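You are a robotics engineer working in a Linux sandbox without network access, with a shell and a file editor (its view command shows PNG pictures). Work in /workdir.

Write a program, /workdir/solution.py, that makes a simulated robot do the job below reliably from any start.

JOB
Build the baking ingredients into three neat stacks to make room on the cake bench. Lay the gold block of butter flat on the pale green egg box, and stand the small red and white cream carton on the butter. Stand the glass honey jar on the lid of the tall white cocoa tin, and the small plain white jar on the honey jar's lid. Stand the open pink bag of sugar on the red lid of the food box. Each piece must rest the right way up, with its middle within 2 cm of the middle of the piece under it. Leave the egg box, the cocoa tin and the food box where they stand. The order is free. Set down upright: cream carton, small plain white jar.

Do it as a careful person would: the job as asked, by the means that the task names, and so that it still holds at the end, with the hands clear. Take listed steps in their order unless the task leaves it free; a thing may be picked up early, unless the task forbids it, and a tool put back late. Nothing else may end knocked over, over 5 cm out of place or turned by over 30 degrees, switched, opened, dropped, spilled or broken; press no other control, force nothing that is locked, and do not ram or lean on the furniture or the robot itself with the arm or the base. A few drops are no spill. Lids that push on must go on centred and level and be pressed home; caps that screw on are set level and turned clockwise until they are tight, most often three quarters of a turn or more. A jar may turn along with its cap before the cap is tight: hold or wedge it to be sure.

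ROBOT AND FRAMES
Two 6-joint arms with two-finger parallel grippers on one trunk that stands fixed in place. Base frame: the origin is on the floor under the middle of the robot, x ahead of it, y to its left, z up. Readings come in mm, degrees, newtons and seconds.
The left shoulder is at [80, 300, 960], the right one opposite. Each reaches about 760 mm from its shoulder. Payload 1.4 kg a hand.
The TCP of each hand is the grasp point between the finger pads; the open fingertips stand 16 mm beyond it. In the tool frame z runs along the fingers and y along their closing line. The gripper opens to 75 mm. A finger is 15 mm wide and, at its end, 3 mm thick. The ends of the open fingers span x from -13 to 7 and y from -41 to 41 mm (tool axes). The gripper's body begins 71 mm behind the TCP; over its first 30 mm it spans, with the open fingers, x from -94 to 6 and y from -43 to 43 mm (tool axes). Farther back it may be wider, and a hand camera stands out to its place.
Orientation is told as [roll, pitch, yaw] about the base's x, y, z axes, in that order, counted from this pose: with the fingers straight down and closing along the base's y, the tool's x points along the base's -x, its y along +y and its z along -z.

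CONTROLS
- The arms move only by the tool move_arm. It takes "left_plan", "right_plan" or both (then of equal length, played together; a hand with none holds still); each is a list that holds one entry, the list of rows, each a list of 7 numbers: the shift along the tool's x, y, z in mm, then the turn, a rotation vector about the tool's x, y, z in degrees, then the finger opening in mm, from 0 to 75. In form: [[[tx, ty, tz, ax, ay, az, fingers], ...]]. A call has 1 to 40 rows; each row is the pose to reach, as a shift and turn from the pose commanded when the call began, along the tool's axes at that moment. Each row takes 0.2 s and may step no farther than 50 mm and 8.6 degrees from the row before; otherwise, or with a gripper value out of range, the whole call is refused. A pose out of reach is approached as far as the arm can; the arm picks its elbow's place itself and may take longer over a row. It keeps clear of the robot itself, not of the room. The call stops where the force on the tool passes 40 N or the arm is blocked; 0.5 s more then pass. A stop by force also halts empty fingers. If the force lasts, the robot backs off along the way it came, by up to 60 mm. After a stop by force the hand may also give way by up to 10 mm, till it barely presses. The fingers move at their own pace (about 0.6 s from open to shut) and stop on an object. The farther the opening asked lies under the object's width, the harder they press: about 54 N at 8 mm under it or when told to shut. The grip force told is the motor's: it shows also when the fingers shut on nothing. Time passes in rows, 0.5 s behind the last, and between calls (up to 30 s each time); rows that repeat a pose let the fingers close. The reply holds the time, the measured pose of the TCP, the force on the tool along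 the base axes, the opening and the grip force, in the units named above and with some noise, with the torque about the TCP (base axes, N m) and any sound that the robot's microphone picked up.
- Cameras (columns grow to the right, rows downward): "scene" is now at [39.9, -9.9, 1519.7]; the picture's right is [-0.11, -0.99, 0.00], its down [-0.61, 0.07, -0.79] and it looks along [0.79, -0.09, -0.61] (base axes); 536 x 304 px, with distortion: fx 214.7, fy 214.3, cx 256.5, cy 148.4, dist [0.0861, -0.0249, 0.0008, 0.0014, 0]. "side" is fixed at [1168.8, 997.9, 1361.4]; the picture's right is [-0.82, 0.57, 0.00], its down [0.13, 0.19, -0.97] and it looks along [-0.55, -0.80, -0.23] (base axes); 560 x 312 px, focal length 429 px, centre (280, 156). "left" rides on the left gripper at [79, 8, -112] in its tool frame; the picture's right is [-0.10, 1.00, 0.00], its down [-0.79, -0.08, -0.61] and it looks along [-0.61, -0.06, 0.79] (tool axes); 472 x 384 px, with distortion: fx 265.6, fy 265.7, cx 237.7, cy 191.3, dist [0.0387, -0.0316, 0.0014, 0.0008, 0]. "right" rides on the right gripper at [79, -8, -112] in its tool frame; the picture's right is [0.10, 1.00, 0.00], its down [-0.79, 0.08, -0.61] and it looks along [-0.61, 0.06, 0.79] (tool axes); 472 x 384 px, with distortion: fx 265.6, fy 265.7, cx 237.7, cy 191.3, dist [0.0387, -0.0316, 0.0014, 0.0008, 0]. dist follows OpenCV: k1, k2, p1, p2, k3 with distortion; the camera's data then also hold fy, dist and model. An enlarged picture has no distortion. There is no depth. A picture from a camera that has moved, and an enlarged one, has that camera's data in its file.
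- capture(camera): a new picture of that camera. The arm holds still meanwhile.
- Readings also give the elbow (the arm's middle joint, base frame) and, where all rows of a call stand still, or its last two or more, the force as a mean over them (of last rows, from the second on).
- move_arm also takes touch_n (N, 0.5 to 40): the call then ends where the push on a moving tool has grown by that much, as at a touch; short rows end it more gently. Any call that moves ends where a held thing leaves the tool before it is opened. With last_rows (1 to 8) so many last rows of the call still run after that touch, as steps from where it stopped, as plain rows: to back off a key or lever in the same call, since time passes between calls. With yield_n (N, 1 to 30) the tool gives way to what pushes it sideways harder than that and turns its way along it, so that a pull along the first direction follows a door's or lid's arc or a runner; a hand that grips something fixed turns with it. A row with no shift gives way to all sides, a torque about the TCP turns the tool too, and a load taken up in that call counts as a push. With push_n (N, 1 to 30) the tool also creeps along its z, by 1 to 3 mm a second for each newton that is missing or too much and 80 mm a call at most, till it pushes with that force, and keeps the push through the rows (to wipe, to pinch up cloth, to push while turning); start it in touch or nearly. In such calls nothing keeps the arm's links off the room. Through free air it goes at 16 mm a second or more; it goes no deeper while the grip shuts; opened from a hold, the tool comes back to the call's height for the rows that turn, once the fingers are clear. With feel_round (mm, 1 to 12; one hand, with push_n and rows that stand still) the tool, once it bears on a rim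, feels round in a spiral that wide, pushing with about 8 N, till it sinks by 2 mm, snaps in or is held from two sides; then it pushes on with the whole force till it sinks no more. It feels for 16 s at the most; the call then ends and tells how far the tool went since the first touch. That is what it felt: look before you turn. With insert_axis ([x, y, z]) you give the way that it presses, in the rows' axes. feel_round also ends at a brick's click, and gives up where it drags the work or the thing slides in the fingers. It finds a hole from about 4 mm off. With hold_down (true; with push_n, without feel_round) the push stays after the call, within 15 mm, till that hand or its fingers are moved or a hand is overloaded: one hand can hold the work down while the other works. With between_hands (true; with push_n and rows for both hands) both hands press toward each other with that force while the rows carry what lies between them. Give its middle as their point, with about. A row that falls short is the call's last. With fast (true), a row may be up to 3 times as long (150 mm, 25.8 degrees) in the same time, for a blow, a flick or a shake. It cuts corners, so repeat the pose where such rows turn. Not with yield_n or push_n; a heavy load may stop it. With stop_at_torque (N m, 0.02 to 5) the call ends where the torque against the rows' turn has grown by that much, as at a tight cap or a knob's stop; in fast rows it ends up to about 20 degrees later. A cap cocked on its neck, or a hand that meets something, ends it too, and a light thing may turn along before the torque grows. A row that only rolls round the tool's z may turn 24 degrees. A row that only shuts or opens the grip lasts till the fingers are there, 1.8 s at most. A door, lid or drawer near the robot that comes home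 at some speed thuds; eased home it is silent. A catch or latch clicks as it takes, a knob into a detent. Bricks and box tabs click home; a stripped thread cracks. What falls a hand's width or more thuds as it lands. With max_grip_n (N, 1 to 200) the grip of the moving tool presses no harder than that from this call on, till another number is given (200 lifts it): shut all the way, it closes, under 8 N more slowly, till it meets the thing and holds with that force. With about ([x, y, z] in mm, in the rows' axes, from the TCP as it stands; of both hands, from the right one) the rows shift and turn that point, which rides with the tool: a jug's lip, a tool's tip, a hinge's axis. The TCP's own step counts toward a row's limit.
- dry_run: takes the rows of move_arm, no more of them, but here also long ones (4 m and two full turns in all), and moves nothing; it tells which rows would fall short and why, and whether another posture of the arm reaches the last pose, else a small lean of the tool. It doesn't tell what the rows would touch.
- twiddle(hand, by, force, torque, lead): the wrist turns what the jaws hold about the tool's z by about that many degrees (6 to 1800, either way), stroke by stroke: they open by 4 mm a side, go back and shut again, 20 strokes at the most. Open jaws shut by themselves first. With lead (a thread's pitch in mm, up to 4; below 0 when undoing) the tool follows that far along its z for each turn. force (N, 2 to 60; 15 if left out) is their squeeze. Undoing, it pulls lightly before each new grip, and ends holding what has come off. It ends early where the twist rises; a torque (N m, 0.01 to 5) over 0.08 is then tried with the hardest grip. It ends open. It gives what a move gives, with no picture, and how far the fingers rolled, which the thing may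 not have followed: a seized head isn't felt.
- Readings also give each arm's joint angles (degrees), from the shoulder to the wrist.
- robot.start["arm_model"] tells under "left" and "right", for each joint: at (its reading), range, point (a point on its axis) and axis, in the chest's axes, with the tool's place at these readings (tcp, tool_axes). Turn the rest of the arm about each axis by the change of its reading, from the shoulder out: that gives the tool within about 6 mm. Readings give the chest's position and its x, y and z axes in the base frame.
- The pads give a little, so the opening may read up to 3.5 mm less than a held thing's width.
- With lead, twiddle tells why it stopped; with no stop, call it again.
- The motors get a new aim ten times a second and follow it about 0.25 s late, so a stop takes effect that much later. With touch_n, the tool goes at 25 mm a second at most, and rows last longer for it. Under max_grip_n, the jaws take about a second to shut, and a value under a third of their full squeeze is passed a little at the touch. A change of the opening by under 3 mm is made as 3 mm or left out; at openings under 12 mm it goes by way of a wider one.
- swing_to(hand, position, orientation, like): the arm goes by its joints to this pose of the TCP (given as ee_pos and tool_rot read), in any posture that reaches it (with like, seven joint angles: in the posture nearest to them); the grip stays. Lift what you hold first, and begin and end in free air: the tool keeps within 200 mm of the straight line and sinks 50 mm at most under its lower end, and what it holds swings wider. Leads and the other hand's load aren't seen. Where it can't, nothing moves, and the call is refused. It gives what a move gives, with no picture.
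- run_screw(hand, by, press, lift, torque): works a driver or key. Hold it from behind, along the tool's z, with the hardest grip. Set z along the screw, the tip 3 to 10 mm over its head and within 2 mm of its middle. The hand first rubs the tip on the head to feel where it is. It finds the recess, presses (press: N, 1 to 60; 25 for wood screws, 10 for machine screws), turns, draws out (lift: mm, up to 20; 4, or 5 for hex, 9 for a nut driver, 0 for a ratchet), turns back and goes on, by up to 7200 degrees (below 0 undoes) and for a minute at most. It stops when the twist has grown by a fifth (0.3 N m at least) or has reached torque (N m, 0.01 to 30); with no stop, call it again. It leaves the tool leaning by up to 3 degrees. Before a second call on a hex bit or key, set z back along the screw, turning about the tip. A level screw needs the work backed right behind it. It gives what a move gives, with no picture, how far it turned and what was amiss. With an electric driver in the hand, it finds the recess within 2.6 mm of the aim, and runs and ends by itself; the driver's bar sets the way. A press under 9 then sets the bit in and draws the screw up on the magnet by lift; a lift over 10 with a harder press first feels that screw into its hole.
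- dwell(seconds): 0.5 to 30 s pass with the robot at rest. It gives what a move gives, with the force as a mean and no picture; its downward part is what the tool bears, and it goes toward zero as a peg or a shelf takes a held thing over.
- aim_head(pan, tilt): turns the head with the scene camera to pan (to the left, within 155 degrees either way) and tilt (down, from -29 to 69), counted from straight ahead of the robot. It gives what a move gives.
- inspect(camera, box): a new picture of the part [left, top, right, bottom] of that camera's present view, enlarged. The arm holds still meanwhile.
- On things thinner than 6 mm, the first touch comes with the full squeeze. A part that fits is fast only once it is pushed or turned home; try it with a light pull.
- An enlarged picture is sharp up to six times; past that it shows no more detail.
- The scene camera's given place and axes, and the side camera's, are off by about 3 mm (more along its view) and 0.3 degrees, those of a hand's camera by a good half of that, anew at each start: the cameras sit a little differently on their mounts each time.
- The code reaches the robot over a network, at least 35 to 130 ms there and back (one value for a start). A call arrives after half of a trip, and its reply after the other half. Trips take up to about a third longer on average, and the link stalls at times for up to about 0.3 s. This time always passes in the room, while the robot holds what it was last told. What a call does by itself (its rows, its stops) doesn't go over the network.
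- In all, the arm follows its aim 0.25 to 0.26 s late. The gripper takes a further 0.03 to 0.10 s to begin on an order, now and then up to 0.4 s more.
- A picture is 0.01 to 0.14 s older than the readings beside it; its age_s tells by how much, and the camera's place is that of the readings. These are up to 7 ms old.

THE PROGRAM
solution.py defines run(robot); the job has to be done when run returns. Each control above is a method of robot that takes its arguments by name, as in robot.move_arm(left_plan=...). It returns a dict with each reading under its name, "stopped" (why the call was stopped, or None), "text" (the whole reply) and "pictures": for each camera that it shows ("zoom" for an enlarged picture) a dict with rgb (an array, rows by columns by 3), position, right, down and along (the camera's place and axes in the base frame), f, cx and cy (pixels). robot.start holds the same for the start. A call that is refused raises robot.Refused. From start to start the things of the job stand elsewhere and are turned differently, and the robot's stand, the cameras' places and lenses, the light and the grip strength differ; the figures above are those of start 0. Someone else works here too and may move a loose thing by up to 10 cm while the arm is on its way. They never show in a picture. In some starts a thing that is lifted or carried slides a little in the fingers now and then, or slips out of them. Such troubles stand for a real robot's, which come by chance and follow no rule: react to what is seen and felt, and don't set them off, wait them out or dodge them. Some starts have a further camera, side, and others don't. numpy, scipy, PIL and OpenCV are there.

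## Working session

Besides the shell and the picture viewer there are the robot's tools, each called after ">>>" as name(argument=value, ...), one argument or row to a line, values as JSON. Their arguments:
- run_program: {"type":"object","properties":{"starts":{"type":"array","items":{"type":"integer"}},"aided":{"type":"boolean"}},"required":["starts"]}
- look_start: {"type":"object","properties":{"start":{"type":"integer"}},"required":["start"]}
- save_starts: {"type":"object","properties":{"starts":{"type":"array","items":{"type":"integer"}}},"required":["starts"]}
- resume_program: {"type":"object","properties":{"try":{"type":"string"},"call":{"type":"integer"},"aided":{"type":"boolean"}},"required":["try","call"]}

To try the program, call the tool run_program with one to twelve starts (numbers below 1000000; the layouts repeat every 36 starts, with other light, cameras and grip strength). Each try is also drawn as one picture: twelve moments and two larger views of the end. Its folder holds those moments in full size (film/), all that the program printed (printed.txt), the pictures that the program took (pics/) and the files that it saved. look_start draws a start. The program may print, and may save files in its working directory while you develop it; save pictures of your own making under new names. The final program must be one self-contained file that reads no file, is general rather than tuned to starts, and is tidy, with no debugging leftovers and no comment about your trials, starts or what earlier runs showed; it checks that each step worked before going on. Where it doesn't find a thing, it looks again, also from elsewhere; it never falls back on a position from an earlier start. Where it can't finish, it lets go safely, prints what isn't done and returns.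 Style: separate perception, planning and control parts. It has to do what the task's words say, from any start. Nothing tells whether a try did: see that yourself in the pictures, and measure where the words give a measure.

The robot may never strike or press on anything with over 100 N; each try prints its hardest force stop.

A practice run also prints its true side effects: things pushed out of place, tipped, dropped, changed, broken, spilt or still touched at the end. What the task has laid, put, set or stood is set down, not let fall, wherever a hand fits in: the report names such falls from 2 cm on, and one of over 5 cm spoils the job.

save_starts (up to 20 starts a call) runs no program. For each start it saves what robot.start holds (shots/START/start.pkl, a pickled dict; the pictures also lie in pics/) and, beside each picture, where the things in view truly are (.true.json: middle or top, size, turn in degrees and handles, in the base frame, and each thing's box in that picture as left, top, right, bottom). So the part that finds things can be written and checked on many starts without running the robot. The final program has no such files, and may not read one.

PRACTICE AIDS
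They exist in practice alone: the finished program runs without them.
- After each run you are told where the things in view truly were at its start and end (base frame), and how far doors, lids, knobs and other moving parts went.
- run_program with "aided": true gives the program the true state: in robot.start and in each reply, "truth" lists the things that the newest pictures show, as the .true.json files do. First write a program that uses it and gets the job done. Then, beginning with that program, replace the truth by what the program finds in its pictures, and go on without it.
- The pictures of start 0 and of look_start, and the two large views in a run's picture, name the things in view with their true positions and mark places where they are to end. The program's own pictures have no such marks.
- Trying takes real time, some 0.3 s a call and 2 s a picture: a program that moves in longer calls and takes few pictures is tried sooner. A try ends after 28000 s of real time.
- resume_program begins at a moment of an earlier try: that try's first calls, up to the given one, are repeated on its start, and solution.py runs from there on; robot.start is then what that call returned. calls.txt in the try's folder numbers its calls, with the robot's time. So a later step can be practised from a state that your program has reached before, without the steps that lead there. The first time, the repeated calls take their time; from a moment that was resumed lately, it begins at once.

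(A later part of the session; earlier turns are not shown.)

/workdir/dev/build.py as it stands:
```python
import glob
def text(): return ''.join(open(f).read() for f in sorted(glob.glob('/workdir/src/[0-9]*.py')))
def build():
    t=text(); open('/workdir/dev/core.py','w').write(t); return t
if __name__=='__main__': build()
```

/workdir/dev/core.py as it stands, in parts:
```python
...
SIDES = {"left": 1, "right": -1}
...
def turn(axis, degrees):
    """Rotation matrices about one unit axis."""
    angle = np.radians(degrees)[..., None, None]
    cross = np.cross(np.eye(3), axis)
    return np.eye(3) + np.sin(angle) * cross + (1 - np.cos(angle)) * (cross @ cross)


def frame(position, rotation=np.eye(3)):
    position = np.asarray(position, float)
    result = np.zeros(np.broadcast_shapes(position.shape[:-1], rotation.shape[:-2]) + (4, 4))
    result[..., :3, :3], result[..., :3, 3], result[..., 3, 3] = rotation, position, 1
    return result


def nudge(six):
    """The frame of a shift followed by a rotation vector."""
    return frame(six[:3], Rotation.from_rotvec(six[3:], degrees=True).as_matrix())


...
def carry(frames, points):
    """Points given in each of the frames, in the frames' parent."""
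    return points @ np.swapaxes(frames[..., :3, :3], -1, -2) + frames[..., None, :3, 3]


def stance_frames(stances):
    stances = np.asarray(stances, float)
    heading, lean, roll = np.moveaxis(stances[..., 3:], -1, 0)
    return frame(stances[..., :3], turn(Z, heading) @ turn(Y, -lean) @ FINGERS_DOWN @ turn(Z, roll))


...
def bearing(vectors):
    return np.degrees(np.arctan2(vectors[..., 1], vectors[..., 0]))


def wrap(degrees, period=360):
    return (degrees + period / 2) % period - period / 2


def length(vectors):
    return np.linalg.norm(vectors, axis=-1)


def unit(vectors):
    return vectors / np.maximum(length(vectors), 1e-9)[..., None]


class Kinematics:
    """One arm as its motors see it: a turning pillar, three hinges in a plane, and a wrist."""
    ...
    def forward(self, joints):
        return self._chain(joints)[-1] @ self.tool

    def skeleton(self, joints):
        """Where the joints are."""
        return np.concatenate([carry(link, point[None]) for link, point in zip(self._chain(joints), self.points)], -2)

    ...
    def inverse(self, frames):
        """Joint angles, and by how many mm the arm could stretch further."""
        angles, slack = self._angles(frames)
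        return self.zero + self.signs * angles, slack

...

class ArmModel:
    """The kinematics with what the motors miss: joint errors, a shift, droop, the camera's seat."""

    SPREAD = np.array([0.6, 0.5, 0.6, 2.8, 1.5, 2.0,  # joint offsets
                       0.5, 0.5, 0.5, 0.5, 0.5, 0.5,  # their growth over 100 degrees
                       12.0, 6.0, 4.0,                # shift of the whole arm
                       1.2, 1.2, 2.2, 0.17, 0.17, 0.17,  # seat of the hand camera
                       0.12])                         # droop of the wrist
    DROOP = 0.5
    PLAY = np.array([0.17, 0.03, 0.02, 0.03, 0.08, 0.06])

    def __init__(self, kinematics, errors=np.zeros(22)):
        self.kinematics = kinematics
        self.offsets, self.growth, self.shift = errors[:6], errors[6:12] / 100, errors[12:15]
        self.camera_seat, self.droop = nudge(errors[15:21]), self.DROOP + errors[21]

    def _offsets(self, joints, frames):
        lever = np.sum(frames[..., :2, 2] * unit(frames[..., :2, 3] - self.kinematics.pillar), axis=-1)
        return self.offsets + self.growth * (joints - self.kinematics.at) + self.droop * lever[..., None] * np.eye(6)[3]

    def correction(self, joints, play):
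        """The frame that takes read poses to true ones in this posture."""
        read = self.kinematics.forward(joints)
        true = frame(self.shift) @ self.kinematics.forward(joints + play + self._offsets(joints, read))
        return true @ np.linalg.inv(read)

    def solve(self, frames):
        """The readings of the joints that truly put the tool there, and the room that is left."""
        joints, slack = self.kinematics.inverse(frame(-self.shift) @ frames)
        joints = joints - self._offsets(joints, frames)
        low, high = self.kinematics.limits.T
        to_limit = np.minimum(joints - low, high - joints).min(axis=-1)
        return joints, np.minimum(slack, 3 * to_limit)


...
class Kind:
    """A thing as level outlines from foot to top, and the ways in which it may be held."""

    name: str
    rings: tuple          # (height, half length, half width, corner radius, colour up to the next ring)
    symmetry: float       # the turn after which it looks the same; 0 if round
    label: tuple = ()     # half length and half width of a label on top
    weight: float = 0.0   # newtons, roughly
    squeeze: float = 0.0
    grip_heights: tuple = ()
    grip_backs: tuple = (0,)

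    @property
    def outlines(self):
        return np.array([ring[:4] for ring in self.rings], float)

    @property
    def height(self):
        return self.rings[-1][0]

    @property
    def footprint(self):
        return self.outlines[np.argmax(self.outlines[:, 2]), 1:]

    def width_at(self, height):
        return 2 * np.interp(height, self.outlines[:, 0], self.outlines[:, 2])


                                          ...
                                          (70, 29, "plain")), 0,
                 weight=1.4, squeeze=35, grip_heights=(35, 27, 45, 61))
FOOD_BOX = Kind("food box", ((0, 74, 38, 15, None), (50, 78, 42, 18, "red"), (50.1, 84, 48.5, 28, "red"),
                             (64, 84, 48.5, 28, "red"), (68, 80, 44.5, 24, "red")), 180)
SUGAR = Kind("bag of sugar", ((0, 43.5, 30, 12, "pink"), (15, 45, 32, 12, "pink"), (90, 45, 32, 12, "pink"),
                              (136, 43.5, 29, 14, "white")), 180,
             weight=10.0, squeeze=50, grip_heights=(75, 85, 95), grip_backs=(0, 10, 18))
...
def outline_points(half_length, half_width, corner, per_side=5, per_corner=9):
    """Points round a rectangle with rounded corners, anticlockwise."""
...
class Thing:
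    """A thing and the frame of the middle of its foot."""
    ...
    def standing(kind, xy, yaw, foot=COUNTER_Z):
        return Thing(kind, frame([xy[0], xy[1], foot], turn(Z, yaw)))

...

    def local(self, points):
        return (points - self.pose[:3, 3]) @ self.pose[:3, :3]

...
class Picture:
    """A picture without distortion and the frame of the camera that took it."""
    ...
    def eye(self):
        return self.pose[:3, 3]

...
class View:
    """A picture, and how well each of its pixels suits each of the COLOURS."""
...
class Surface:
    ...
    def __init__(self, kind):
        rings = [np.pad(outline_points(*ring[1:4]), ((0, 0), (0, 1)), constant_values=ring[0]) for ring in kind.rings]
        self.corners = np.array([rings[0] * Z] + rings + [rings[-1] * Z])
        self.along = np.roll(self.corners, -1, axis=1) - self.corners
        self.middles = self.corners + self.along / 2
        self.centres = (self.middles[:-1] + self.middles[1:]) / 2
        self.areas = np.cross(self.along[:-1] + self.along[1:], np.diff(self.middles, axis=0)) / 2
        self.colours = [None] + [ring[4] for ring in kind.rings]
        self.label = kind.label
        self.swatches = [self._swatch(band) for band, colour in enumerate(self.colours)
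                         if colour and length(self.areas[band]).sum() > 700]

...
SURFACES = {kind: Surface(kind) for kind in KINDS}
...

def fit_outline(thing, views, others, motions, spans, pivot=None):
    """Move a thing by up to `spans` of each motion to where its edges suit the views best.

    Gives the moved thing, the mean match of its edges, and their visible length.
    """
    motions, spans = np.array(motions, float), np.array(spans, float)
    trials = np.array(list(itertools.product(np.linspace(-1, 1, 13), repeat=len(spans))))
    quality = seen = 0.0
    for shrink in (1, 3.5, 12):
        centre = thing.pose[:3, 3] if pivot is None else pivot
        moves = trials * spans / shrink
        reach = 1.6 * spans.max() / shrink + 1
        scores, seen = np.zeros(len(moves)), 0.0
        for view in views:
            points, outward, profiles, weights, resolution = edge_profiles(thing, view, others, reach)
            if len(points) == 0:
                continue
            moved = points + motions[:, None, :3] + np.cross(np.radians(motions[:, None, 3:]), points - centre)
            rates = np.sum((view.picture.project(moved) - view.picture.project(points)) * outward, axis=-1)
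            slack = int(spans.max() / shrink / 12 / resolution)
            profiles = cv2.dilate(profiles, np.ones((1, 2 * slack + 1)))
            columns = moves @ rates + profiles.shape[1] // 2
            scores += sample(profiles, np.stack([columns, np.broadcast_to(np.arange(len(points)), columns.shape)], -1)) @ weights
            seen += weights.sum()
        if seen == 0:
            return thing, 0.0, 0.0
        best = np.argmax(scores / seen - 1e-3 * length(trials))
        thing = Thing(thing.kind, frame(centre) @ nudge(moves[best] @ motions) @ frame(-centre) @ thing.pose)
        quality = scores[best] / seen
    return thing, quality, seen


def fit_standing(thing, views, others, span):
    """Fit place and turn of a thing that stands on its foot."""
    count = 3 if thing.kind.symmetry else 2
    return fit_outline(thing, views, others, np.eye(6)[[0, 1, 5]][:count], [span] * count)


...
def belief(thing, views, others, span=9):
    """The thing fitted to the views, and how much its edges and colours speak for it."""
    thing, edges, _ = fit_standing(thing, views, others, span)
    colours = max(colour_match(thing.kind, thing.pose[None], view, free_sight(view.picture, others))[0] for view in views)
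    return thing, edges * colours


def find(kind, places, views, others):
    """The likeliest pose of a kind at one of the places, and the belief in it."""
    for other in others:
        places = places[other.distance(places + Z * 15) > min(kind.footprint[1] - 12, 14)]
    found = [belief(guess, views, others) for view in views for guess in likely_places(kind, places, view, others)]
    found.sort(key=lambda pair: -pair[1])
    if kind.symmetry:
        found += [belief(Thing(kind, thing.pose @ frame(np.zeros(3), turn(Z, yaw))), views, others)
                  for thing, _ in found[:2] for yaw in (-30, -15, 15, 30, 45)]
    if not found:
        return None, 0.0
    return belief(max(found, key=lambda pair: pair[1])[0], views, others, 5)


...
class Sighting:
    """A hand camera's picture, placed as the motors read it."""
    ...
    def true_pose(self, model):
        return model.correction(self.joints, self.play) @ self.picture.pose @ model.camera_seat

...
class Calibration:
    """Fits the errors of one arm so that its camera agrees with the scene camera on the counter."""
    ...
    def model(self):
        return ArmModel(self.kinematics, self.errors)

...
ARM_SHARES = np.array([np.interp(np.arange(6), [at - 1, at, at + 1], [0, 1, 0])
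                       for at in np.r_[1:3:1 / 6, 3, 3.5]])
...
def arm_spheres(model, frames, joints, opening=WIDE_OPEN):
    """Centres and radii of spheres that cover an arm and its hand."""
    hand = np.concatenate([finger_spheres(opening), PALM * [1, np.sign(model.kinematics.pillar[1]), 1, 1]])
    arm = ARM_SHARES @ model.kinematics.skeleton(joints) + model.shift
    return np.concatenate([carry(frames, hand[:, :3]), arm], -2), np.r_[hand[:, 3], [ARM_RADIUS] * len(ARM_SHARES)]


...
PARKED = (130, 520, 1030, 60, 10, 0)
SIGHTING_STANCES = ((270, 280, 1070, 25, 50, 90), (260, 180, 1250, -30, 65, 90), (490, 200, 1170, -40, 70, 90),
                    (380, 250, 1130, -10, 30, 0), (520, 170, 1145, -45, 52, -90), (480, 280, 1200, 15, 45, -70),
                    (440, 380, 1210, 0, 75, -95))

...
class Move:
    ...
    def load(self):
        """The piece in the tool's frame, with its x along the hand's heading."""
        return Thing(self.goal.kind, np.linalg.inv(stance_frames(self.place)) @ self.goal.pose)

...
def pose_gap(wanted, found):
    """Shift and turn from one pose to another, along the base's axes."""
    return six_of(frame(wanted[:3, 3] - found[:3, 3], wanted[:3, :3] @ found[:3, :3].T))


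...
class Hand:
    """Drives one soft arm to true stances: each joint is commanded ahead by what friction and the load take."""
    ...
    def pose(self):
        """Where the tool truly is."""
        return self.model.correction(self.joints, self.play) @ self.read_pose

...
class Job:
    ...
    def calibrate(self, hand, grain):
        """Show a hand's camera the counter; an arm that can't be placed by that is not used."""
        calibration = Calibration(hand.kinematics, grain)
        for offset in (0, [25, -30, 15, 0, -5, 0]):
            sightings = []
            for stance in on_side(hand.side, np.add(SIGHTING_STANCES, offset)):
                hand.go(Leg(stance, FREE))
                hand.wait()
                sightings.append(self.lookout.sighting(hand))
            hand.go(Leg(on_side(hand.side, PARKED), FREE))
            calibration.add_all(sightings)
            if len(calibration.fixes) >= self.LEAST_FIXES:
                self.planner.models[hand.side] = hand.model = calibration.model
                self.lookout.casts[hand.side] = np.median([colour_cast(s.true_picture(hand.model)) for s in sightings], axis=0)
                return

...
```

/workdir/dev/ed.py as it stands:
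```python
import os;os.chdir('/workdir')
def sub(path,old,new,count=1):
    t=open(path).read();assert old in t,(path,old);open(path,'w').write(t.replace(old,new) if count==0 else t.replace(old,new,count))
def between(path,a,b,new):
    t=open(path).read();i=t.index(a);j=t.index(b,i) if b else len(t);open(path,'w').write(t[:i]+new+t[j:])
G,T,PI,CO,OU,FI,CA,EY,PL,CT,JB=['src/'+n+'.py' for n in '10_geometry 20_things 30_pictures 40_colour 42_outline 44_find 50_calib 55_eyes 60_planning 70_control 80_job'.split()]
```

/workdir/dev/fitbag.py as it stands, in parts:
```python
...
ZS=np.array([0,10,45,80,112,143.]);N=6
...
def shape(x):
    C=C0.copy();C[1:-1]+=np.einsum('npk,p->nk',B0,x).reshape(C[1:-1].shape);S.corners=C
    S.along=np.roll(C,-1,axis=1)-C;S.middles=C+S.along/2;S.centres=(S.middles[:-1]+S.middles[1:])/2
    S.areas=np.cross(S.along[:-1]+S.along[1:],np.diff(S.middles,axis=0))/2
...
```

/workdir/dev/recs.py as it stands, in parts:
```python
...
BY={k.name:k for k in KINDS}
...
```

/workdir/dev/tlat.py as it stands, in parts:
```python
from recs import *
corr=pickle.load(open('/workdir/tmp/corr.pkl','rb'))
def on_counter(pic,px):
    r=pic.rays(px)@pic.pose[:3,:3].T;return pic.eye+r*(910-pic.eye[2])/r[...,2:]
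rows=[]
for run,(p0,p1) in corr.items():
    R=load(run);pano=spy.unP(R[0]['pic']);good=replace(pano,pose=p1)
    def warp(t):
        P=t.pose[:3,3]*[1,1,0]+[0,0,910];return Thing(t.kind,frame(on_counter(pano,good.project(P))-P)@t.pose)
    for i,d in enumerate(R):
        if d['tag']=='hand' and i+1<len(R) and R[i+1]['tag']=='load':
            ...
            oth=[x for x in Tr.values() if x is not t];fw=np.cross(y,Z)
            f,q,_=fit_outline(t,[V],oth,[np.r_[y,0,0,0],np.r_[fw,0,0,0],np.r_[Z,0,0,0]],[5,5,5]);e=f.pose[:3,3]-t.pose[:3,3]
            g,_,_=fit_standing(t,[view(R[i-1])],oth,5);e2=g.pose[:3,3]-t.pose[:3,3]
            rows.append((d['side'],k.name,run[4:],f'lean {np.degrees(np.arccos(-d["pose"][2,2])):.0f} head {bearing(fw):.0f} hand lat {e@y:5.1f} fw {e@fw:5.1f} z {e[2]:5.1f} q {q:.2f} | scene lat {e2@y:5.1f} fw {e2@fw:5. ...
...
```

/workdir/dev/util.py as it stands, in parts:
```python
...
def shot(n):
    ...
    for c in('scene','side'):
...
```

```bash
cd /workdir; cat > dev/twide3.py <<'EOF'
import pickle,numpy as np
np.set_printoptions(precision=2,suppress=True,linewidth=200)
arms=pickle.load(open('/workdir/tmp/wide_lin.pkl','rb'))
SP=np.array([0.6,0.5,0.6,2.8,1.5,2.0,.5,.5,.5,.5,.5,.5,12,6,4,1.2,1.2,2.2,.17,.17,.17,.12]);E=[]
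for a in arms:
    ks=['tilt0x','tilt0y','grav1z','grav2z'];J=np.c_[(a['J'],)+tuple(a['cand'][k] for k in ks)];n=J.shape[1];pri=np.diag(np.r_[np.ones(22),.5,.5,3,3])
    x=np.linalg.lstsq(np.vstack([J,pri]),-np.r_[a['r'],a['e'],np.zeros(4)],rcond=None)[0];e=(a['e']+x[:22])*SP;E.append(np.r_[e,x[22:]])
    print(a['name'],x[22:],'off',e[:6],'shift',e[12:15])
E=np.array(E);print('mean',E.mean(0));print('sd',E.std(0))
EOF
export OMP_NUM_THREADS=1; cd dev; timeout 100 python3 twide3.py; python3 - <<'EOF'
import pickle,numpy as np
st=pickle.load(open('/workdir/shots/0/start.pkl','rb'));m=st['arm_model']['left']
for k in m: print(k,m[k])
EOF
```

```text
start20l [ 0.2  -0.61 -0.05 -0.13] off [ 0.02  0.23 -0.22 -0.11  0.5  -0.48] shift [-3.3   1.26 -1.12]
start20r [-0.21 -0.93 -0.07 -0.09] off [-0.58  0.34  0.25 -0.5  -2.39  1.59] shift [-3.39  1.84 -2.32]
start13l [-0.14 -0.83 -0.06 -0.06] off [ 0.7   0.03  0.53  2.79  1.77 -0.67] shift [10.57 -2.1  -3.92]
start13r [-0.07 -0.96 -0.08 -0.09] off [-0.45  0.32  0.16  2.54 -1.94  0.75] shift [ 7.63 -2.54 -3.35]
start16l [ 0.04 -0.95 -0.11 -0.07] off [ 0.32  0.41 -0.28  1.73  0.26  0.75] shift [12.02  7.6  -1.87]
start16r [-0.12 -0.92 -0.08 -0.1 ] off [-0.51  0.19  0.4   0.86 -0.69 -1.48] shift [ 9.24  7.2  -1.78]
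start22l [-0.16 -0.64 -0.08 -0.05] off [ 0.41  0.05  0.16  4.51  1.62 -0.34] shift [16.4  -8.39 -5.1 ]
start22r [-0.18 -1.   -0.11 -0.07] off [-0.01  0.11  0.1   4.4  -0.19 -0.5 ] shift [13.99 -4.2  -5.92]
mean [-0.01  0.21  0.14  2.03 -0.13 -0.05  0.17  0.38 -0.12 -0.02 -0.35 -0.04  7.89  0.08 -3.17 -0.24  0.12 -0.26 -0.01 -0.03 -0.01 -0.09 -0.08 -0.86 -0.08 -0.08]
sd [0.44 0.13 0.26 1.77 1.41 0.93 0.12 0.21 0.25 0.12 0.11 0.02 6.96 5.16 1.6  0.77 1.2  1.98 0.1  0.07 0.06 0.02 0.13 0.14 0.02 0.02]
at [0.3, 7.84, 0.0, 118.36, 53.66, 90.2, -0.28]
range [[-148.0, 173.0], [-88.0, 118.0], [0.0, 0.0], [2.0, 175.0], [-88.0, 88.0], [2.0, 178.0], [-118.0, 118.0]]
point [[60.0, 300.0, -40.9], [80.0, 299.9, 0.0], [80.0, 299.9, 0.0], [116.0, 299.7, 261.5], [349.2, 298.5, 165.3], [388.9, 298.3, 91.4], [349.4, 298.6, 56.0]]
axis [[0.0, 0.0, -1.0], [0.0052, 1.0, 0.0], [0.0, 0.0, 0.0], [0.0052, 1.0, 0.0], [0.0052, 1.0, 0.0], [1.0, -0.0052, 0.0025], [-0.0026, -0.0034, 1.0]]
slides [False, False, False, False, False, False, False]
tcp [305.8, 299.5, -75.2]
tool_axes [[-0.9999, 0.01, -0.0025], [0.01, 0.9999, 0.0035], [0.0026, 0.0034, -1.0]]
```

```bash
cd /workdir/dev; python3 - <<'EOF'
from ed import *
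between(G,'class ArmModel:','    def _offsets','''class ArmModel:
    """The kinematics with what the motors miss: joint errors, droop, and the seats of the arm and its camera."""

    SPREAD = np.array([0.6, 0.5, 0.6, 2.8, 1.5, 2.0,     # joint offsets
                       0.4, 0.5, 0.4, 0.4, 0.5, 0.3,     # their growth over 100 degrees
                       12.0, 6.0, 4.0, 0.15, 0.2, 0.05,  # seat of the arm
                       1.2, 1.2, 2.2, 0.17, 0.17, 0.17,  # seat of the hand camera
                       0.1])                             # droop of the wrist
    LEAN, DROOP = -0.85, 0.42
    PLAY = np.array([0.17, 0.03, 0.02, 0.03, 0.08, 0.06])

    def __init__(self, kinematics, errors=np.zeros(len(SPREAD))):
        self.kinematics = kinematics
        self.offsets, self.growth = errors[:6], errors[6:12] / 100
        foot = kinematics.points[0]
        self.seat = frame(foot, turn(Y, self.LEAN)) @ nudge(errors[12:18]) @ frame(-foot)
        self.camera_seat, self.droop = nudge(errors[18:24]), self.DROOP + errors[24]

''')
sub(G,'true = frame(self.shift) @ self','true = self.seat @ self')
sub(G,'self.kinematics.inverse(frame(-self.shift) @ frames)','self.kinematics.inverse(np.linalg.inv(self.seat) @ frames)')
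sub(PL,'arm = ARM_SHARES @ model.kinematics.skeleton(joints) + model.shift','arm = carry(model.seat, ARM_SHARES @ model.kinematics.skeleton(joints))')
EOF
cd /workdir; grep -n "\.shift" src/*.py dev/spy.py dev/mock2.py; cat > dev/twide4.py <<'EOF'
from util import *
np.set_printoptions(precision=2)
D=pickle.load(open('/workdir/tmp/wide.pkl','rb'))
tags=[f['tag'] for f in D[0]['fixes']];wide=[i for i,t in enumerate(tags) if t=='wide']
print([(i,sum(a['fixes'][i].get('n',0)>60 for a in D)) for i in wide])
def ev(train):
    out=[];Es=[]
    for a in D:
        K=Kinematics(a['model'],a['chest']);C=Calibration(K,None);sg=SIDES[a['side']]
        for f in a['fixes']: f['s']=Sighting(Picture(None,f['read'],1,None,None),f['joints'],f['play'])
        C.fixes=[(f['s'],np.linalg.inv(f['pose']),np.linalg.inv(np.linalg.cholesky(4*f['cov']+np.diag(C.ROUGHNESS**2)))) for i,f in enumerate(a['fixes']) if i in train and f['ok']]
        C.errors=least_squares(C._misfits,C.errors,x_scale=ArmModel.SPREAD,loss='soft_l1',f_scale=3,max_nfev=15).x;M=C.model;Es.append(C.errors)
        for i,f in enumerate(a['fixes']):
            if f['ok'] and i>=7 and i not in train and np.sqrt(np.diag(f['cov'])[:3]).max()<.35:
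                off=np.linalg.inv(f['read'])@K.forward(f['joints']);out.append(pose_gap(f['pose']@np.linalg.inv(M.camera_seat)@off,f['s'].true_pose(M)@np.linalg.inv(M.camera_seat)@off)*[1,sg,1,sg,1,sg])
    out=np.array(out);print(train,len(out),'mean',out.mean(0),'rms',np.sqrt((out**2).mean(0)),'max',np.abs(out).max(0)[:3]);return np.array(Es)
T=list(range(7));ev(T)
for extra in ([13],[13,28],[13,28,22],[10,13,28]): E=ev(T+extra)
print(E.mean(0),E.std(0),sep='\n')
for i in (10,13,22,27,28): print(i,D[0]['fixes'][i]['joints'].round())
EOF
export OMP_NUM_THREADS=1; cd dev; timeout 400 python3 twide4.py
```

```text
[(7, 7), (10, 4), (11, 4), (12, 8), (13, 8), (16, 8), (17, 8), (18, 7), (19, 4), (22, 5), (23, 3), (24, 6), (25, 5), (28, 8), (29, 7), (30, 7), (31, 8), (34, 6), (35, 4), (36, 8)]
[0, 1, 2, 3, 4, 5, 6] 152 mean [ 0.72  0.68 -1.17  0.2   0.03  0.11] rms [1.12 1.1  1.53 0.26 0.12 0.16] max [2.78 3.67 3.64]
[0, 1, 2, 3, 4, 5, 6, 13] 145 mean [ 0.23  0.53 -0.5   0.04 -0.03  0.09] rms [0.72 0.93 0.93 0.11 0.12 0.14] max [2.89 3.21 2.97]
[0, 1, 2, 3, 4, 5, 6, 13, 28] 137 mean [ 0.22  0.54 -0.52  0.04 -0.04  0.1 ] rms [0.73 0.91 0.94 0.11 0.12 0.14] max [2.95 2.92 3.09]
[0, 1, 2, 3, 4, 5, 6, 13, 28, 22] 133 mean [ 0.3   0.52 -0.48  0.05 -0.03  0.1 ] rms [0.75 0.88 0.92 0.11 0.12 0.14] max [2.93 2.84 2.94]
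[0, 1, 2, 3, 4, 5, 6, 10, 13, 28] 135 mean [ 0.12  0.42 -0.47  0.01 -0.04  0.06] rms [0.68 0.85 0.91 0.1  0.12 0.11] max [2.77 2.81 3.16]
[ 0.03  0.63  0.18  2.33 -0.14 -0.03  0.21  1.06  0.13 -0.27 -0.39 -0.04  8.48  0.09 -4.22  0.06 -0.04 -0.   -0.37  0.36 -0.33 -0.02 -0.03 -0.   -0.06]
[0.43 0.16 0.35 1.81 1.39 0.9  0.11 0.18 0.14 0.08 0.19 0.04 6.68 5.16 1.73 0.12 0.15 0.   0.69 1.06 1.68 0.12 0.06 0.06 0.02]
10 [ 57.  -5. 110.   1. 135. 102.]
13 [ 42.  21.  63.  43. 113. 106.]
22 [ 0. 10. 81. 22. 73. 83.]
27 [ 20. -13. 107.  24. 117. 104.]
28 [  8.   1.  74.  67. 110.  24.]
```

```bash
cd /workdir/dev; python3 - <<'EOF'
from ed import *
sub(G,'''    LEAN, DROOP = -0.85, 0.42
''','''    LEAN, DROOP, GROWTH = -0.85, 0.38, np.array([0, 1.0, 0, -0.3, -0.4, 0])  # what all these arms have
''')
sub(G,'errors[:6], errors[6:12] / 100','errors[:6], (self.GROWTH + errors[6:12]) / 100')
between(PL,'SIGHTING_STANCES = ','\n\n\n# ====','''SIGHTING_STANCES = ((270, 280, 1070, 25, 50, 90), (260, 180, 1250, -30, 65, 90), (490, 200, 1170, -40, 70, 90),
                    (500, 40, 1160, 0, 72, 90), (380, 250, 1150, -10, 30, 0), (480, -50, 1165, -15, 57, -90),
                    (520, 170, 1155, -45, 52, -90), (480, 280, 1200, 15, 45, -70), (440, 380, 1210, 0, 75, -95))''')
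EOF
export OMP_NUM_THREADS=1; timeout 400 python3 twide4.py | head -5; cat > /tmp/t.py <<'EOF'
import sys; sys.path.insert(0,'/workdir/dev')
from util import *
class R: start=shot(0)[0]
h=Hand(R,'left')
for off in (0,[25,-30,15,0,-5,0]):
    A=np.array([PARKED,*np.add(SIGHTING_STANCES,off),PARKED],float);u=np.linspace(0,1,30)[:,None,None];P=A[:-1]*(1-u)+A[1:]*u;F=stance_frames(P);j,room=h.model.solve(F);c,r=arm_spheres(h.model,F,j);print(np.where(c[...,0]+r>370,c[...,2]-r,2000).min(-1).min(0),room.min(0))
EOF
timeout 100 python3 /tmp/t.py
```

```text
[(7, 7), (10, 4), (11, 4), (12, 8), (13, 8), (16, 8), (17, 8), (18, 7), (19, 4), (22, 5), (23, 3), (24, 6), (25, 5), (28, 8), (29, 7), (30, 7), (31, 8), (34, 6), (35, 4), (36, 8)]
[0, 1, 2, 3, 4, 5, 6] 152 mean [ 0.57  0.7  -0.96  0.14 -0.    0.12] rms [1.01 1.1  1.32 0.2  0.12 0.17] max [3.02 3.52 3.19]
[0, 1, 2, 3, 4, 5, 6, 13] 145 mean [ 0.21  0.54 -0.45  0.02 -0.04  0.1 ] rms [0.74 0.94 0.91 0.11 0.13 0.14] max [2.93 3.19 2.85]
[0, 1, 2, 3, 4, 5, 6, 13, 28] 137 mean [ 0.21  0.55 -0.46  0.03 -0.06  0.1 ] rms [0.74 0.93 0.92 0.11 0.14 0.15] max [3.   2.91 2.96]
[0, 1, 2, 3, 4, 5, 6, 13, 28, 22] 133 mean [ 0.29  0.53 -0.42  0.04 -0.04  0.1 ] rms [0.77 0.89 0.9  0.11 0.13 0.14] max [2.97 2.82 2.85]
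[2000.  2000.  1121.4 1108.6 1108.6 1120.5 1113.1 1113.1 1148.1 1129.3] [28.7 60.7 46.2 46.2 10.1 10.1 34.7 33.6 33.6 28.7]
[2000.  2000.  1141.2 1130.8 1130.1 1136.8 1129.4 1129.4 1170.3 1135.6] [ 28.7  52.7  46.4  24.1 -64.5 -64.5 -11.1 -24.6 -24.6  28.7]
```

```bash
cd /workdir/dev; python3 - <<'EOF'
from ed import *
sub(G,"    LEAN, DROOP, GROWTH = -0.85, 0.38, np.array([0, 1.0, 0, -0.3, -0.4, 0])  # what all these arms have\n","    LEAN, DROOP = -0.85, 0.38\n")
sub(G,'(self.GROWTH + errors[6:12]) / 100','errors[6:12] / 100')
sub(G,'0.4, 0.5, 0.4, 0.4, 0.5, 0.3, ','0.4, 0.8, 0.4, 0.4, 0.5, 0.3, ')
sub(JB,'[25, -30, 15, 0, -5, 0]','[-25, 30, 0, 0, -4, 0]')
sub(T,"    label: tuple = ()     # half length and half width of a label on top\n","    label: tuple = ()     # half length and half width of a label on top\n    frill: float = 0.0    # height of the three waves in a paper rim\n")
between(T,'SUGAR = Kind(','\nKINDS','''SUGAR = Kind("bag of sugar", ((0, 41.5, 25.5, 12, "pink"), (10, 45, 29.5, 14, "pink"), (60, 46, 32, 15, "pink"),
                              (112, 45, 31.9, 17, "pink"), (143.5, 41.5, 30, 16, "white")), 180, frill=6.5,
             weight=10.0, squeeze=50, grip_heights=(75, 85, 95), grip_backs=(0, 10, 18))
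''')
sub(T,'''    def local(self, points):''','''    def turned(self, degrees):
        return Thing(self.kind, self.pose @ frame(np.zeros(3), turn(Z, degrees)))

    def local(self, points):''')
sub(OU,'''        self.corners = np.array([rings[0] * Z] + rings + [rings[-1] * Z])
''','''        self.corners = np.array([rings[0] * Z] + rings + [rings[-1] * Z])
        self.corners[-2, :, 2] += kind.frill * np.sin(np.radians(3 * bearing(rings[-1][:, :2] / kind.footprint[:2])))
''')
sub(FI,'''    thing, edges, _ = fit_standing(thing, views, others, span)
''','''    ways_round = (thing, thing.turned(180)) if thing.kind.frill else (thing,)
    thing, edges = max((fit_standing(way, views, others, span) for way in ways_round), key=lambda fit: fit[1])
''')
sub(FI,'''        found += [belief(Thing(kind, thing.pose @ frame(np.zeros(3), turn(Z, yaw))), views, others)
                  for thing, _ in found[:2] for yaw in (-30, -15, 15, 30, 45)]''','''        found += [belief(thing.turned(yaw), views, others) for thing, _ in found[:2] for yaw in (-30, -15, 15, 30, 45)]''')
sub(OU,'''    Gives the moved thing, the mean match of its edges, and their visible length.
''','''    Gives the moved thing and the mean match of its edges.
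''')
sub(OU,'quality = seen = 0.0','quality = 0.0')
sub(OU,'return thing, 0.0, 0.0','return thing, 0.0')
sub(OU,'return thing, quality, seen','return thing, quality')
sub(OU,'def fit_outline(thing, views, others, motions, spans, pivot=None):','def fit_outline(thing, views, others, motions, spans):')
sub(OU,'centre = thing.pose[:3, 3] if pivot is None else pivot','centre = thing.pose[:3, 3]')
EOF
sed -i 's/f,q,_=fit/f,q=fit/; s/g,_,_=fit/g,_=fit/' mkfit.py tlat.py
cat > tbag2.py <<'EOF'
from recs import *
data=pickle.load(open('/workdir/tmp/bag.pkl','rb'));rng=np.random.default_rng(0);E={}
for d in data:
    if d['tag']=='tour': continue
    V=View(d['pic'],d['cast']);T={BY[n]:Thing(BY[n],p) for n,p in d['things'].items()};t=T[SUGAR];oth=[x for x in T.values() if x is not t]
    for rep in range(2):
        if d['tag']=='hand':
            y=np.array([0,1.,0]);g=Thing(SUGAR,frame(y*rng.uniform(-4,4))@t.pose);f,b=fit_outline(g,[V],oth,[np.r_[y,0,0,0]],[7])
        else:
            g=Thing.standing(SUGAR,t.xy+rng.uniform(-6,6,2),t.yaw+rng.uniform(-6,6)+180*rep,t.foot);f,b=belief(g,[V],oth)
        E.setdefault(d['tag'],[]).append(np.r_[f.xy-t.xy,wrap(f.yaw-t.yaw),b*10])
for k,v in E.items(): print(k,'mean',np.mean(v,0),'sd',np.std(v,0),'max',np.abs(v).max(0));print('   ',np.array(v)[::2,:3].T.round(1).tolist())
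EOF
export OMP_NUM_THREADS=1; timeout 400 python3 tbag2.py
```

```text
scene mean [ -1.6  -2.1 -12.4   3.1] sd [ 0.6  1.1 41.5  0.7] max [  2.8   3.9 172.8   4.2]
    [[-1.8, -1.6, -1.5, -1.4, -1.4, -0.7, -2.0, -2.7], [-2.5, 0.8, -1.3, -2.8, -3.9, -2.1, -1.7, -1.6], [-1.7, -172.8, 0.1, -2.7, -4.8, -2.2, -1.6, 0.8]]
stacked mean [-0.2 -1.8  1.4  3.4] sd [1.2 1.1 3.6 0.5] max [2.8 3.7 9.5 4. ]
    [[-0.6, 0.5, 0.8, -0.6, 0.6, 1.0, -2.8, -0.3], [-3.2, -0.1, -0.9, -3.7, -0.8, -1.7, -1.4, -3.4], [-0.5, 9.5, -0.1, -4.6, 2.5, 2.6, -0.4, -0.8]]
hand mean [ 0.  -0.1  0.   3.2] sd [0.  2.2 0.  0.4] max [0.  5.5 0.  4. ]
    [[0.0, 0.0, 0.0, 0.0, 0.0, 0.0, 0.0, 0.0], [-0.3, 0.1, 1.5, 1.5, 0.1, 0.3, -5.5, 1.0], [0.0, 0.0, 0.0, 0.0, 0.0, 0.0, 0.0, 0.0]]
review mean [-1.5 -2.1 -1.5  2.9] sd [0.9 1.4 3.3 0.8] max [2.5 4.7 7.5 4. ]
    [[-2.2, -1.6, -1.8, -1.5, 1.7, -1.2, -2.0, -2.1], [-2.4, -3.8, -0.8, -2.8, -1.2, 0.6, -1.7, -2.1], [-1.4, -6.2, 0.0, -1.3, 6.6, 1.1, -2.1, -0.0]]
```

```bash
cd /workdir/dev; cat >> fitbag.py <<'EOF'
np.set_printoptions(precision=1)
print('     c0   c1   s1   c2   s2   c3   s3   c4   s4   c5   s5   c6   s6');print(x[:-17].reshape(len(ZS),-1));print(x[-17:])
EOF
sed -i 's/^print(np.c_\[th,rim\].*$//' fitbag.py; export OMP_NUM_THREADS=1; timeout 400 python3 fitbag.py | tail -9
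```

```text
8 quality 0.39 0.12460759100200447
     c0   c1   s1   c2   s2   c3   s3   c4   s4   c5   s5   c6   s6
[[-3.3  0.3  0.3  1.1  1.2  0.5  0.6 -0.7 -0.3 -0.3 -0.6  0.1 -0.4]
 [-1.4 -1.1  0.7  2.2  0.8  0.6  0.1 -1.2  0.1 -0.5 -0.4  0.3 -0.6]
 [-0.2 -0.6  0.   1.1  0.2 -0.3 -0.1  0.2  0.2 -0.6 -0.   0.2 -0.3]
 [ 0.9 -0.4 -0.1 -0.4 -0.2 -0.7 -0.5  1.6  0.6 -0.6  0.1  0.4 -0.7]
 [ 0.6 -0.3 -1.  -0.8  0.8 -1.3 -0.1  1.5  1.1 -0.8 -0.5  1.  -1.3]
 [-0.8 -1.2 -1.9 -2.   1.6 -1.7  0.1  0.4 -0.3 -0.  -0.9  0.6 -0.2]]
[ 0.5 -0.1 -0.1  0.  -0.6 -0.5  6.1 -0.   0.8 -0.1 -0.2 -0.1  0.2 -0.  -0.1  0.1  0.3]
```

```bash
cd /workdir/dev; cat > tbag3.py <<'EOF'
from recs import *
import core
data=pickle.load(open('/workdir/tmp/bag.pkl','rb'));data=[d for d in data if d['tag']!='tour']
for d in data: d['V']=View(d['pic'],d['cast'])
def setshape(C,cols):
    S=SURFACES[SUGAR];S.corners=C;S.colours=cols
    S.along=np.roll(C,-1,axis=1)-C;S.middles=C+S.along/2;S.centres=(S.middles[:-1]+S.middles[1:])/2
    S.areas=np.cross(S.along[:-1]+S.along[1:],np.diff(S.middles,axis=0))/2
def ev(name):
    rng=np.random.default_rng(0);E={}
    for d in data:
        V=d['V'];T={BY[n]:Thing(BY[n],p) for n,p in d['things'].items()};t=T[SUGAR];oth=[x for x in T.values() if x is not t]
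        if d['tag']=='hand':
            y=np.array([0,1.,0]);g=Thing(SUGAR,frame(y*rng.uniform(-4,4))@t.pose);f,b=fit_outline(g,[V],oth,[np.r_[y,0,0,0]],[7]);E.setdefault('hand',[]).append(np.r_[f.xy-t.xy,0,b*10]);continue
        for rep in range(2):
            g=Thing.standing(SUGAR,t.xy+rng.uniform(-6,6,2),t.yaw+rng.uniform(-6,6),t.foot);f,b=fit_standing(g,[V],oth,9)
            E.setdefault('all',[]).append(np.r_[f.xy-t.xy,wrap(f.yaw-t.yaw),b*10])
    v=np.array(E['all']);print(name,'mean',np.mean(v,0),'sd',np.std(v,0),'max',np.abs(v).max(0),'hand',np.array(E['hand'])[:,1]);print('   yaw',v[:,2].round().astype(int))
C0=SURFACES[SUGAR].corners.copy();cols=SURFACES[SUGAR].colours;F=np.load('/workdir/tmp/bagshape.npy')
if __name__=='__main__':
    ev('frill')
    h0=core.hidden;core.hidden=lambda p,eye,things:h0(p,eye,things[1:]);ev('frill nohide')
    setshape(F,[None]+['pink']*5+['white']);ev('free nohide')
    C=C0.copy();C[-2]=F[-2];setshape(C,cols);ev('rim nohide')
    C=C0.copy();C[-2,:,:2]+=[-1.2,-1.9];setshape(C,cols);ev('shift nohide')
    core.hidden=h0;setshape(F,[None]+['pink']*5+['white']);ev('free')
    C=C0.copy();C[-2]=F[-2];setshape(C,cols);ev('rim')
EOF
export OMP_NUM_THREADS=1; timeout 550 python3 tbag3.py
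```

```text
frill mean [-1.1 -2.2 -1.1  3.9] sd [1.  1.2 3.3 0.5] max [2.9 4.9 8.9 4.8] hand [-0.3  0.3  1.5  1.5  0.1  0.3 -5.6  0.9]
   yaw [-2 -1 -1 -1 -2 -2 -7 -6  9  9 -6 -6  0  0  1  0 -8  0 -3 -3  5 -5 -2 -1 -2 -1  2  2 -2 -6 -1 -2  3  3  1  1 -1 -2 -1  0 -2 -2  1 -4 -4 -1 -3  0]
frill nohide mean [-1.  -2.1 -0.6  3.9] sd [1.1 1.3 3.5 0.6] max [2.7 4.9 9.1 4.9] hand [-0.3  0.3  1.5  1.5  0.1  0.3 -5.6  0.9]
   yaw [-1 -1  0 -1 -2 -2 -7 -6  9  9 -6 -6  0  0  2  1 -8  0 -3 -3  5 -5 -2 -1 -2 -1  2  2  6 -6 -1  1  4  3  1  0 -1 -2  0  0 -1 -2  1  1 -4 -1 -3  0]
free nohide mean [-0.1 -0.4  0.2  5.1] sd [0.4 0.5 0.4 0.6] max [0.9 1.3 1.4 6.2] hand [ 0.2  1.8  2.3  2.3  0.8  1.1 -5.9  1.8]
   yaw [ 0  1  0  0  1  1  0  0  1  1  0  0  0  0  0 -1  0  0  0  0  0  0  0  0  0  0  0  0  0  0  1  0  1  1  0  0  0  0  0  0  0  0  0  0  1  0  0  0]
rim nohide mean [-0.1 -0.4  0.4  5.1] sd [0.4 0.6 0.5 0.4] max [0.9 1.5 1.4 5.9] hand [-0.1  0.3  2.   1.8  0.4  0.4 -5.2  0.9]
   yaw [ 0  1  1  1  0  1  0  0  1  1  0  0  0  0  0 -1  0  0  1  1  1  1  0  0  0  0  1  1  1  0  1  0  1  1  0  0  0  1  0  0  0  0  0  0  0  0  0  0]
shift nohide mean [-0.6 -1.  -0.   4.1] sd [0.7 0.6 1.8 0.4] max [2.2 2.4 7.6 4.8] hand [ 0.  -0.1  1.8  1.8  0.4  0.6 -5.2  0.9]
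   yaw [-1 -1 -1 -2 -1 -1 -2 -2  3  2 -1 -2  0  0  0  0  0  0 -4 -3  2  2 -3 -2 -1 -1  2  2  8 -1  1  1  3  2  0  0  2  1 -1  0  1  1  0  0  0  0 -1  0]
free mean [-0.1 -0.4  0.3  5.2] sd [0.4 0.5 0.5 0.6] max [1.  1.3 1.9 6.2] hand [ 0.5 -0.1  2.3  2.3  0.9  1.1 -5.9  1.7]
   yaw [ 0  1  1  0  1  1  0  1  2  1  0  0 -1  0  0 -1  0  0  0  0  0  1  1  1  0  0  0  0  0  0  1  0  1  1  0  0  0  0  0  0  0  0  0  0  1  1  0  0]
rim mean [-0.2 -0.4  0.5  5.1] sd [0.4 0.5 0.6 0.4] max [1.  1.5 1.9 5.7] hand [-0.1  0.3  2.   1.8  0.4  0.4 -5.2  0.9]
   yaw [ 0  1  1  1  0  1  0  1  2  2  1  0  0  0  0 -1  0  0  1  1  1  1  1  1  0  0  1  1  1  0  1  0  1  1  0  0  0  1 -1  0  0  0  0  0  0  0  0  0]
```

```bash
cd /workdir/dev; cat > /tmp/t.py <<'EOF'
import sys; sys.path.insert(0,'/workdir/dev')
from util import *
F=np.load('/workdir/tmp/bagshape.npy')[-2];base=outline_points(41.5,30,16);N=18
a=bearing(base);dense=np.concatenate([np.linspace(p,q,10,endpoint=False) for p,q in zip(F,np.roll(F,-1,0))]);db=np.concatenate([np.linspace(p,q,10,endpoint=False) for p,q in zip(base,np.roll(base,-1,0))])
th=np.arange(0,360,1.);rr=np.interp(th,bearing(dense),length(dense[:,:2]),period=360)-np.interp(th,bearing(db),length(db),period=360);zz=np.interp(th,bearing(dense),dense[:,2],period=360)-143.5
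A=np.stack([np.interp(th,np.arange(N)*360/N,e,period=360) for e in np.eye(N)],1)
for v in(rr,zz):
    x=np.linalg.lstsq(A,v,rcond=None)[0];print(tuple((np.round(x*2)/2).tolist()),tuple(np.round(x).astype(int).tolist()),np.abs(A@x.round()-v).max())
EOF
python3 /tmp/t.py
```

```text
(-3.0, -1.0, 4.0, 2.0, -1.0, -2.5, -3.5, -2.5, -0.5, 3.5, 4.0, 3.0, 2.5, 3.5, 4.0, 2.0, 0.0, 0.0) (-3, -1, 4, 2, -1, -2, -3, -2, -1, 4, 4, 3, 3, 4, 4, 2, 0, 0) 1.2438266991354014
(-1.0, 7.0, 3.0, -3.5, -6.5, -5.0, -2.5, 3.5, 6.5, 1.0, -6.0, -5.0, 1.0, 5.0, 6.5, 3.5, -2.0, -7.0) (-1, 7, 3, -3, -6, -5, -3, 4, 7, 1, -6, -5, 1, 5, 7, 3, -2, -7) 1.3415483442600582
```

```bash
cd /workdir/dev; python3 - <<'EOF'
from ed import *
sub(T,"    frill: float = 0.0    # height of the three waves in a paper rim\n","    crumple: tuple = ()   # how far a paper rim strays outward and upward, in even steps round it\n    blank: bool = False   # whether its side shows nothing to follow\n")
sub(T,''' 180, frill=6.5,
''',''' 180,
             crumple=((-3, -1, 4, 2, -1, -2, -3, -2, -1, 4, 4, 3, 3, 4, 4, 2, 0, 0),
                      (-1, 7, 3, -3, -6, -5, -3, 4, 7, 1, -6, -5, 1, 5, 7, 3, -2, -7)),
''')
sub(T,"                 weight=1.4, squeeze=35,","                 blank=True, weight=1.4, squeeze=35,")
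sub(OU,'''        self.corners[-2, :, 2] += kind.frill * np.sin(np.radians(3 * bearing(rings[-1][:, :2] / kind.footprint[:2])))
''','''        for strays, way in zip(kind.crumple, (unit(rings[-1] * [1, 1, 0]), Z)):
            bearings = np.linspace(0, 360, len(strays), endpoint=False)
            self.corners[-2] += np.interp(bearing(rings[-1]), bearings, strays, period=360)[:, None] * way
''')
sub(FI,'thing.kind.frill','thing.kind.crumple')
EOF
export OMP_NUM_THREADS=1; timeout 400 python3 tbag2.py; cd ..; awk '/MOVE honey/{p=1} p{print; n++} n>48{exit}' runs/021_start18/log.txt | cut -c1-240 | grep -v "go 1 10.0"
```

```text
scene mean [-0.2 -0.4  0.6  4.1] sd [0.4 0.5 0.5 0.6] max [0.8 1.1 1.6 4.8]
    [[0.1, -0.5, 0.2, -0.5, -0.8, -0.2, 0.1, 0.2], [0.2, -0.0, -1.1, -0.2, -1.1, -0.6, -0.8, 0.3], [0.5, 1.2, 0.1, 1.1, 0.4, 0.2, 0.7, -0.1]]
stacked mean [-0.1 -0.5  0.8  4. ] sd [0.5 0.5 0.8 0.5] max [0.9 1.3 1.9 4.9]
    [[0.2, -0.9, -0.7, -0.6, -0.3, -0.0, 0.6, 0.1], [-0.2, 0.2, -0.5, -0.7, -0.8, -1.3, 0.1, -1.1], [1.6, 1.8, -0.5, 1.4, 0.3, 1.3, -0.0, 0.5]]
hand mean [0.  0.1 0.  3.5] sd [0.  2.2 0.  0.5] max [0.  5.5 0.  4.4]
    [[0.0, 0.0, 0.0, 0.0, 0.0, 0.0, 0.0, 0.0], [0.2, 0.1, 1.8, 1.9, 0.5, 0.6, -5.5, 1.3], [0.0, 0.0, 0.0, 0.0, 0.0, 0.0, 0.0, 0.0]]
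review mean [-0.1 -0.3  0.5  3.9] sd [0.3 0.6 0.4 0.8] max [0.8 1.1 1.3 5. ]
    [[0.2, -0.6, -0.0, -0.4, -0.4, 0.1, 0.0, 0.3], [0.6, 0.3, -0.8, -0.5, -0.9, -0.3, -1.0, 0.5], [0.1, 1.1, 0.0, 1.0, 0.7, 0.4, 0.6, 0.4]]
[ 156.0 #96] MOVE honey jar:right grip[50.  0. 75.] pick[ 560.6 -234.4  960.     6. ] place[ 683.4 -324.9 1088.5    0. ] cost 0.0
[ 164.8 #97]   go 1 42.0 r at[ 481.1 -241.6  976.6] err[ 2.7 -0.9  4.1  0.1 -0.6 -0.3] dq[ 0.3  0.4 -0.4 -0.8 -0.3 -0.4] gap 5  open 75.0 f[-3.4  0.1 -1.1]
[ 166.7 #99]  settled 1.1 F [4.8 5.4 5.  5.3 0.9 3.7] b [ 0.4 -1.6  0.4 -0.7 -0.5  0.2]
[ 166.7 #108] REVIEW egg b 0.28 [ 3.5 -2.6  0. ]-0d | cream 0.48 [ 3.9 -0.1  0. ]-1d | bag o 0.31 [ 5.6 -5.1  0. ]1d | butte 0.56 [ 1.  -0.6  0. ]2d | cocoa 0.47 [-1.6 -4.9  0. ] | honey 0.26 [ 0.6 -4.4  0. ] | small 0.21 [-3.  -3.4  0. ]
[ 166.7 #108] CLOSE honey jar [-0.3 -4.4  0. ]
[ 171.3 #110]  settled 1.4 F [4.6 5.3 4.9 5.3 0.7 3.6] b [ 1.7 -1.6  0.5 -0.7 -0.2  0.3]
[ 174.1 #111]  settled 0.7 F [4.9 6.  5.7 4.6 1.7 3.9] b [ 1.5 -1.2 -0.  -0.3 -0.9  0. ]
[ 175.7 #112]  fingers (0.0,) {'max_grip_n': 50} r at[ 559.6 -233.7  961. ] err[ 0.1 -0.8 -1.  -0.1  0.1 -0.3] dq[-0.1  0.4 -0.4 -0.6  0.4 -0.2] gap 4  open 68.7 f[-4.   0.8  0.8] 46.2
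      truth honey jar: [560.0, -231.0, 958.0] -> [590.0, -273.0, 958.0] foot 910.0 yaw -95.0 tilt 0
      truth small jar: [580.0, -330.0, 943.0] -> [577.0, -407.0, 943.0] foot 910.0 yaw 20.0 tilt 0
      truth cocoa tin: [685.0, -320.0, 973.0] -> [688.0, -323.0, 973.0] foot 910.0 yaw -105.0 tilt 0
      ! heard thud
      ! stopped stopped in row 18 (right hand): the held thing left the tool; the commanded pose is now the measured one
[ 184.1 #117]  fingers (75.0,) {} r at[ 606.9 -263.  1200.7] err[ 0.7 -0.2 -1.1 -0.   0.3 -0.1] dq[ 0.1  0.7 -0.9  0.8  0.   0.2] gap 3  open 74.7 f[-2.4 -0.5 -2.3] 0.1
Trying again: the honey jar slipped out of the fingers.
[ 194.6 #119]   go 1 42.0 r at[ 130.2 -520.2 1031. ] err[-0.2  0.2 -1.  -0.2 -0.3 -0.2] dq[-0.4  0.4 -0.4  0.1  0.  -0.3] gap 2  open 74.7 f[-0.2  3.6 -1.2]
[ 195.3 #128] SURVEY egg b 0.28 [ 3.5 -2.6  0. ]-0d | cream 0.48 [ 3.9 -0.1  0. ]-1d | bag o 0.31 [ 5.6 -5.1  0. ]1d | butte 0.56 [ 1.  -0.6  0. ]2d | cocoa 0.33 [-1.6 -4.5  0. ] | honey 0.33 [ 1.  -4.4  0. ] | small 0.17 [-4.8 -2.6  0. ]
[ 195.3 #128] MOVE butter:right grip[26.  0. 80.] pick[555.  -12.6 936.    1.8] place[ 564.5  113.4 1006.    42. ] cost 1.4
[ 205.6 #129]   go 2 42.0 r at[477.1 -18.1 949. ] err[-0.8  3.1  0.9 -0.1 -0.   0.2] dq[-0.3  0.5 -0.9  0.6 -0.1  0.2] gap 4  open 74.7 f[-3.9 -4.9  1.3]
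[ 206.6 #130]  settled 1.1 F [2.6 6.1 6.7 4.7 0.5 3.1] b [ 0.8 -0.2 -1.4 -0.2 -1.1 -0.5]
[ 206.6 #139] REVIEW egg b 0.27 [ 3.7 -2.6  0. ]-0d | cream 0.48 [ 3.9 -0.1  0. ]-1d | bag o 0.31 [ 4.7 -4.7  0. ]0d | butte 0.38 [ 1.  -1.9  0. ]1d | cocoa 0.41 [-1.6 -4.5  0. ] | honey 0.33 [ 1.  -4.4  0. ] | small 0.19 [-4.8 -2.6  0. ]
[ 206.6 #139] CLOSE butter [ 0.2 -1.1  0. ]-1d
[ 213.2 #143]  settled 0.8 F [4.5 7.  6.4 1.6 1.4 3.2] b [-0.5 -0.5 -1.2 -0.5 -0.4 -0.3]
[ 219.8 #148]  settled 0.5 F [4.8 7.8 5.  1.9 2.9 2.5] b [-0.8  0.1 -2.2 -1.7 -0.3 -0.3]
[ 221.8 #149]  fingers (0.0,) {'max_grip_n': 30} r at[553.8 -12.7 936.1] err[ 0.4 -0.4 -0.1  0.1 -0.  -0.1] dq[-0.1  0.3 -0.7 -0.4  0.3 -0.3] gap 5  open 61.8 f[-2.  -2.6 -0.6] 29.0
      truth butter: [554.0, -13.0, 930.0] -> [554.0, -13.0, 967.0] foot 946.0 yaw 0.0 tilt 0
[ 224.9 #151]   go 2 10.0 r at[554.6 -12.1 975.9] err[-0.4 -1.  -1.9 -0.2  0.3 -0.1] dq[-0.1 -1.9 -1.5 -2.2  0.4  0.3] gap 36 B36 open 61.8 f[-0.9 -1.  -6.1]
[ 224.9 #152] SLIDE butter 0 true foot-held -3.9 tilt 0
      truth butter: [554.0, -13.0, 967.0] -> [565.0, 109.0, 1033.0] foot 1012.0 yaw 42.0 tilt 1
[ 230.0 #153]   go 3 24.0 r at[ 565.5  112.3 1042.4] err[-1.   1.1  1.6  0.2 -0.1  0.4] dq[-0.4 -0.4 -0.5 -3.9 -0.7 -0.2] gap 25 B49 open 61.8 f[-4.8 -3.  -2. ]
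[ 230.0 #154] SLIDE butter -1 true foot-held -4.4 tilt 1
[ 230.0 #156] SUPPORT egg b 0.19 [ 0.4 -2.1  0. ]-0d
```

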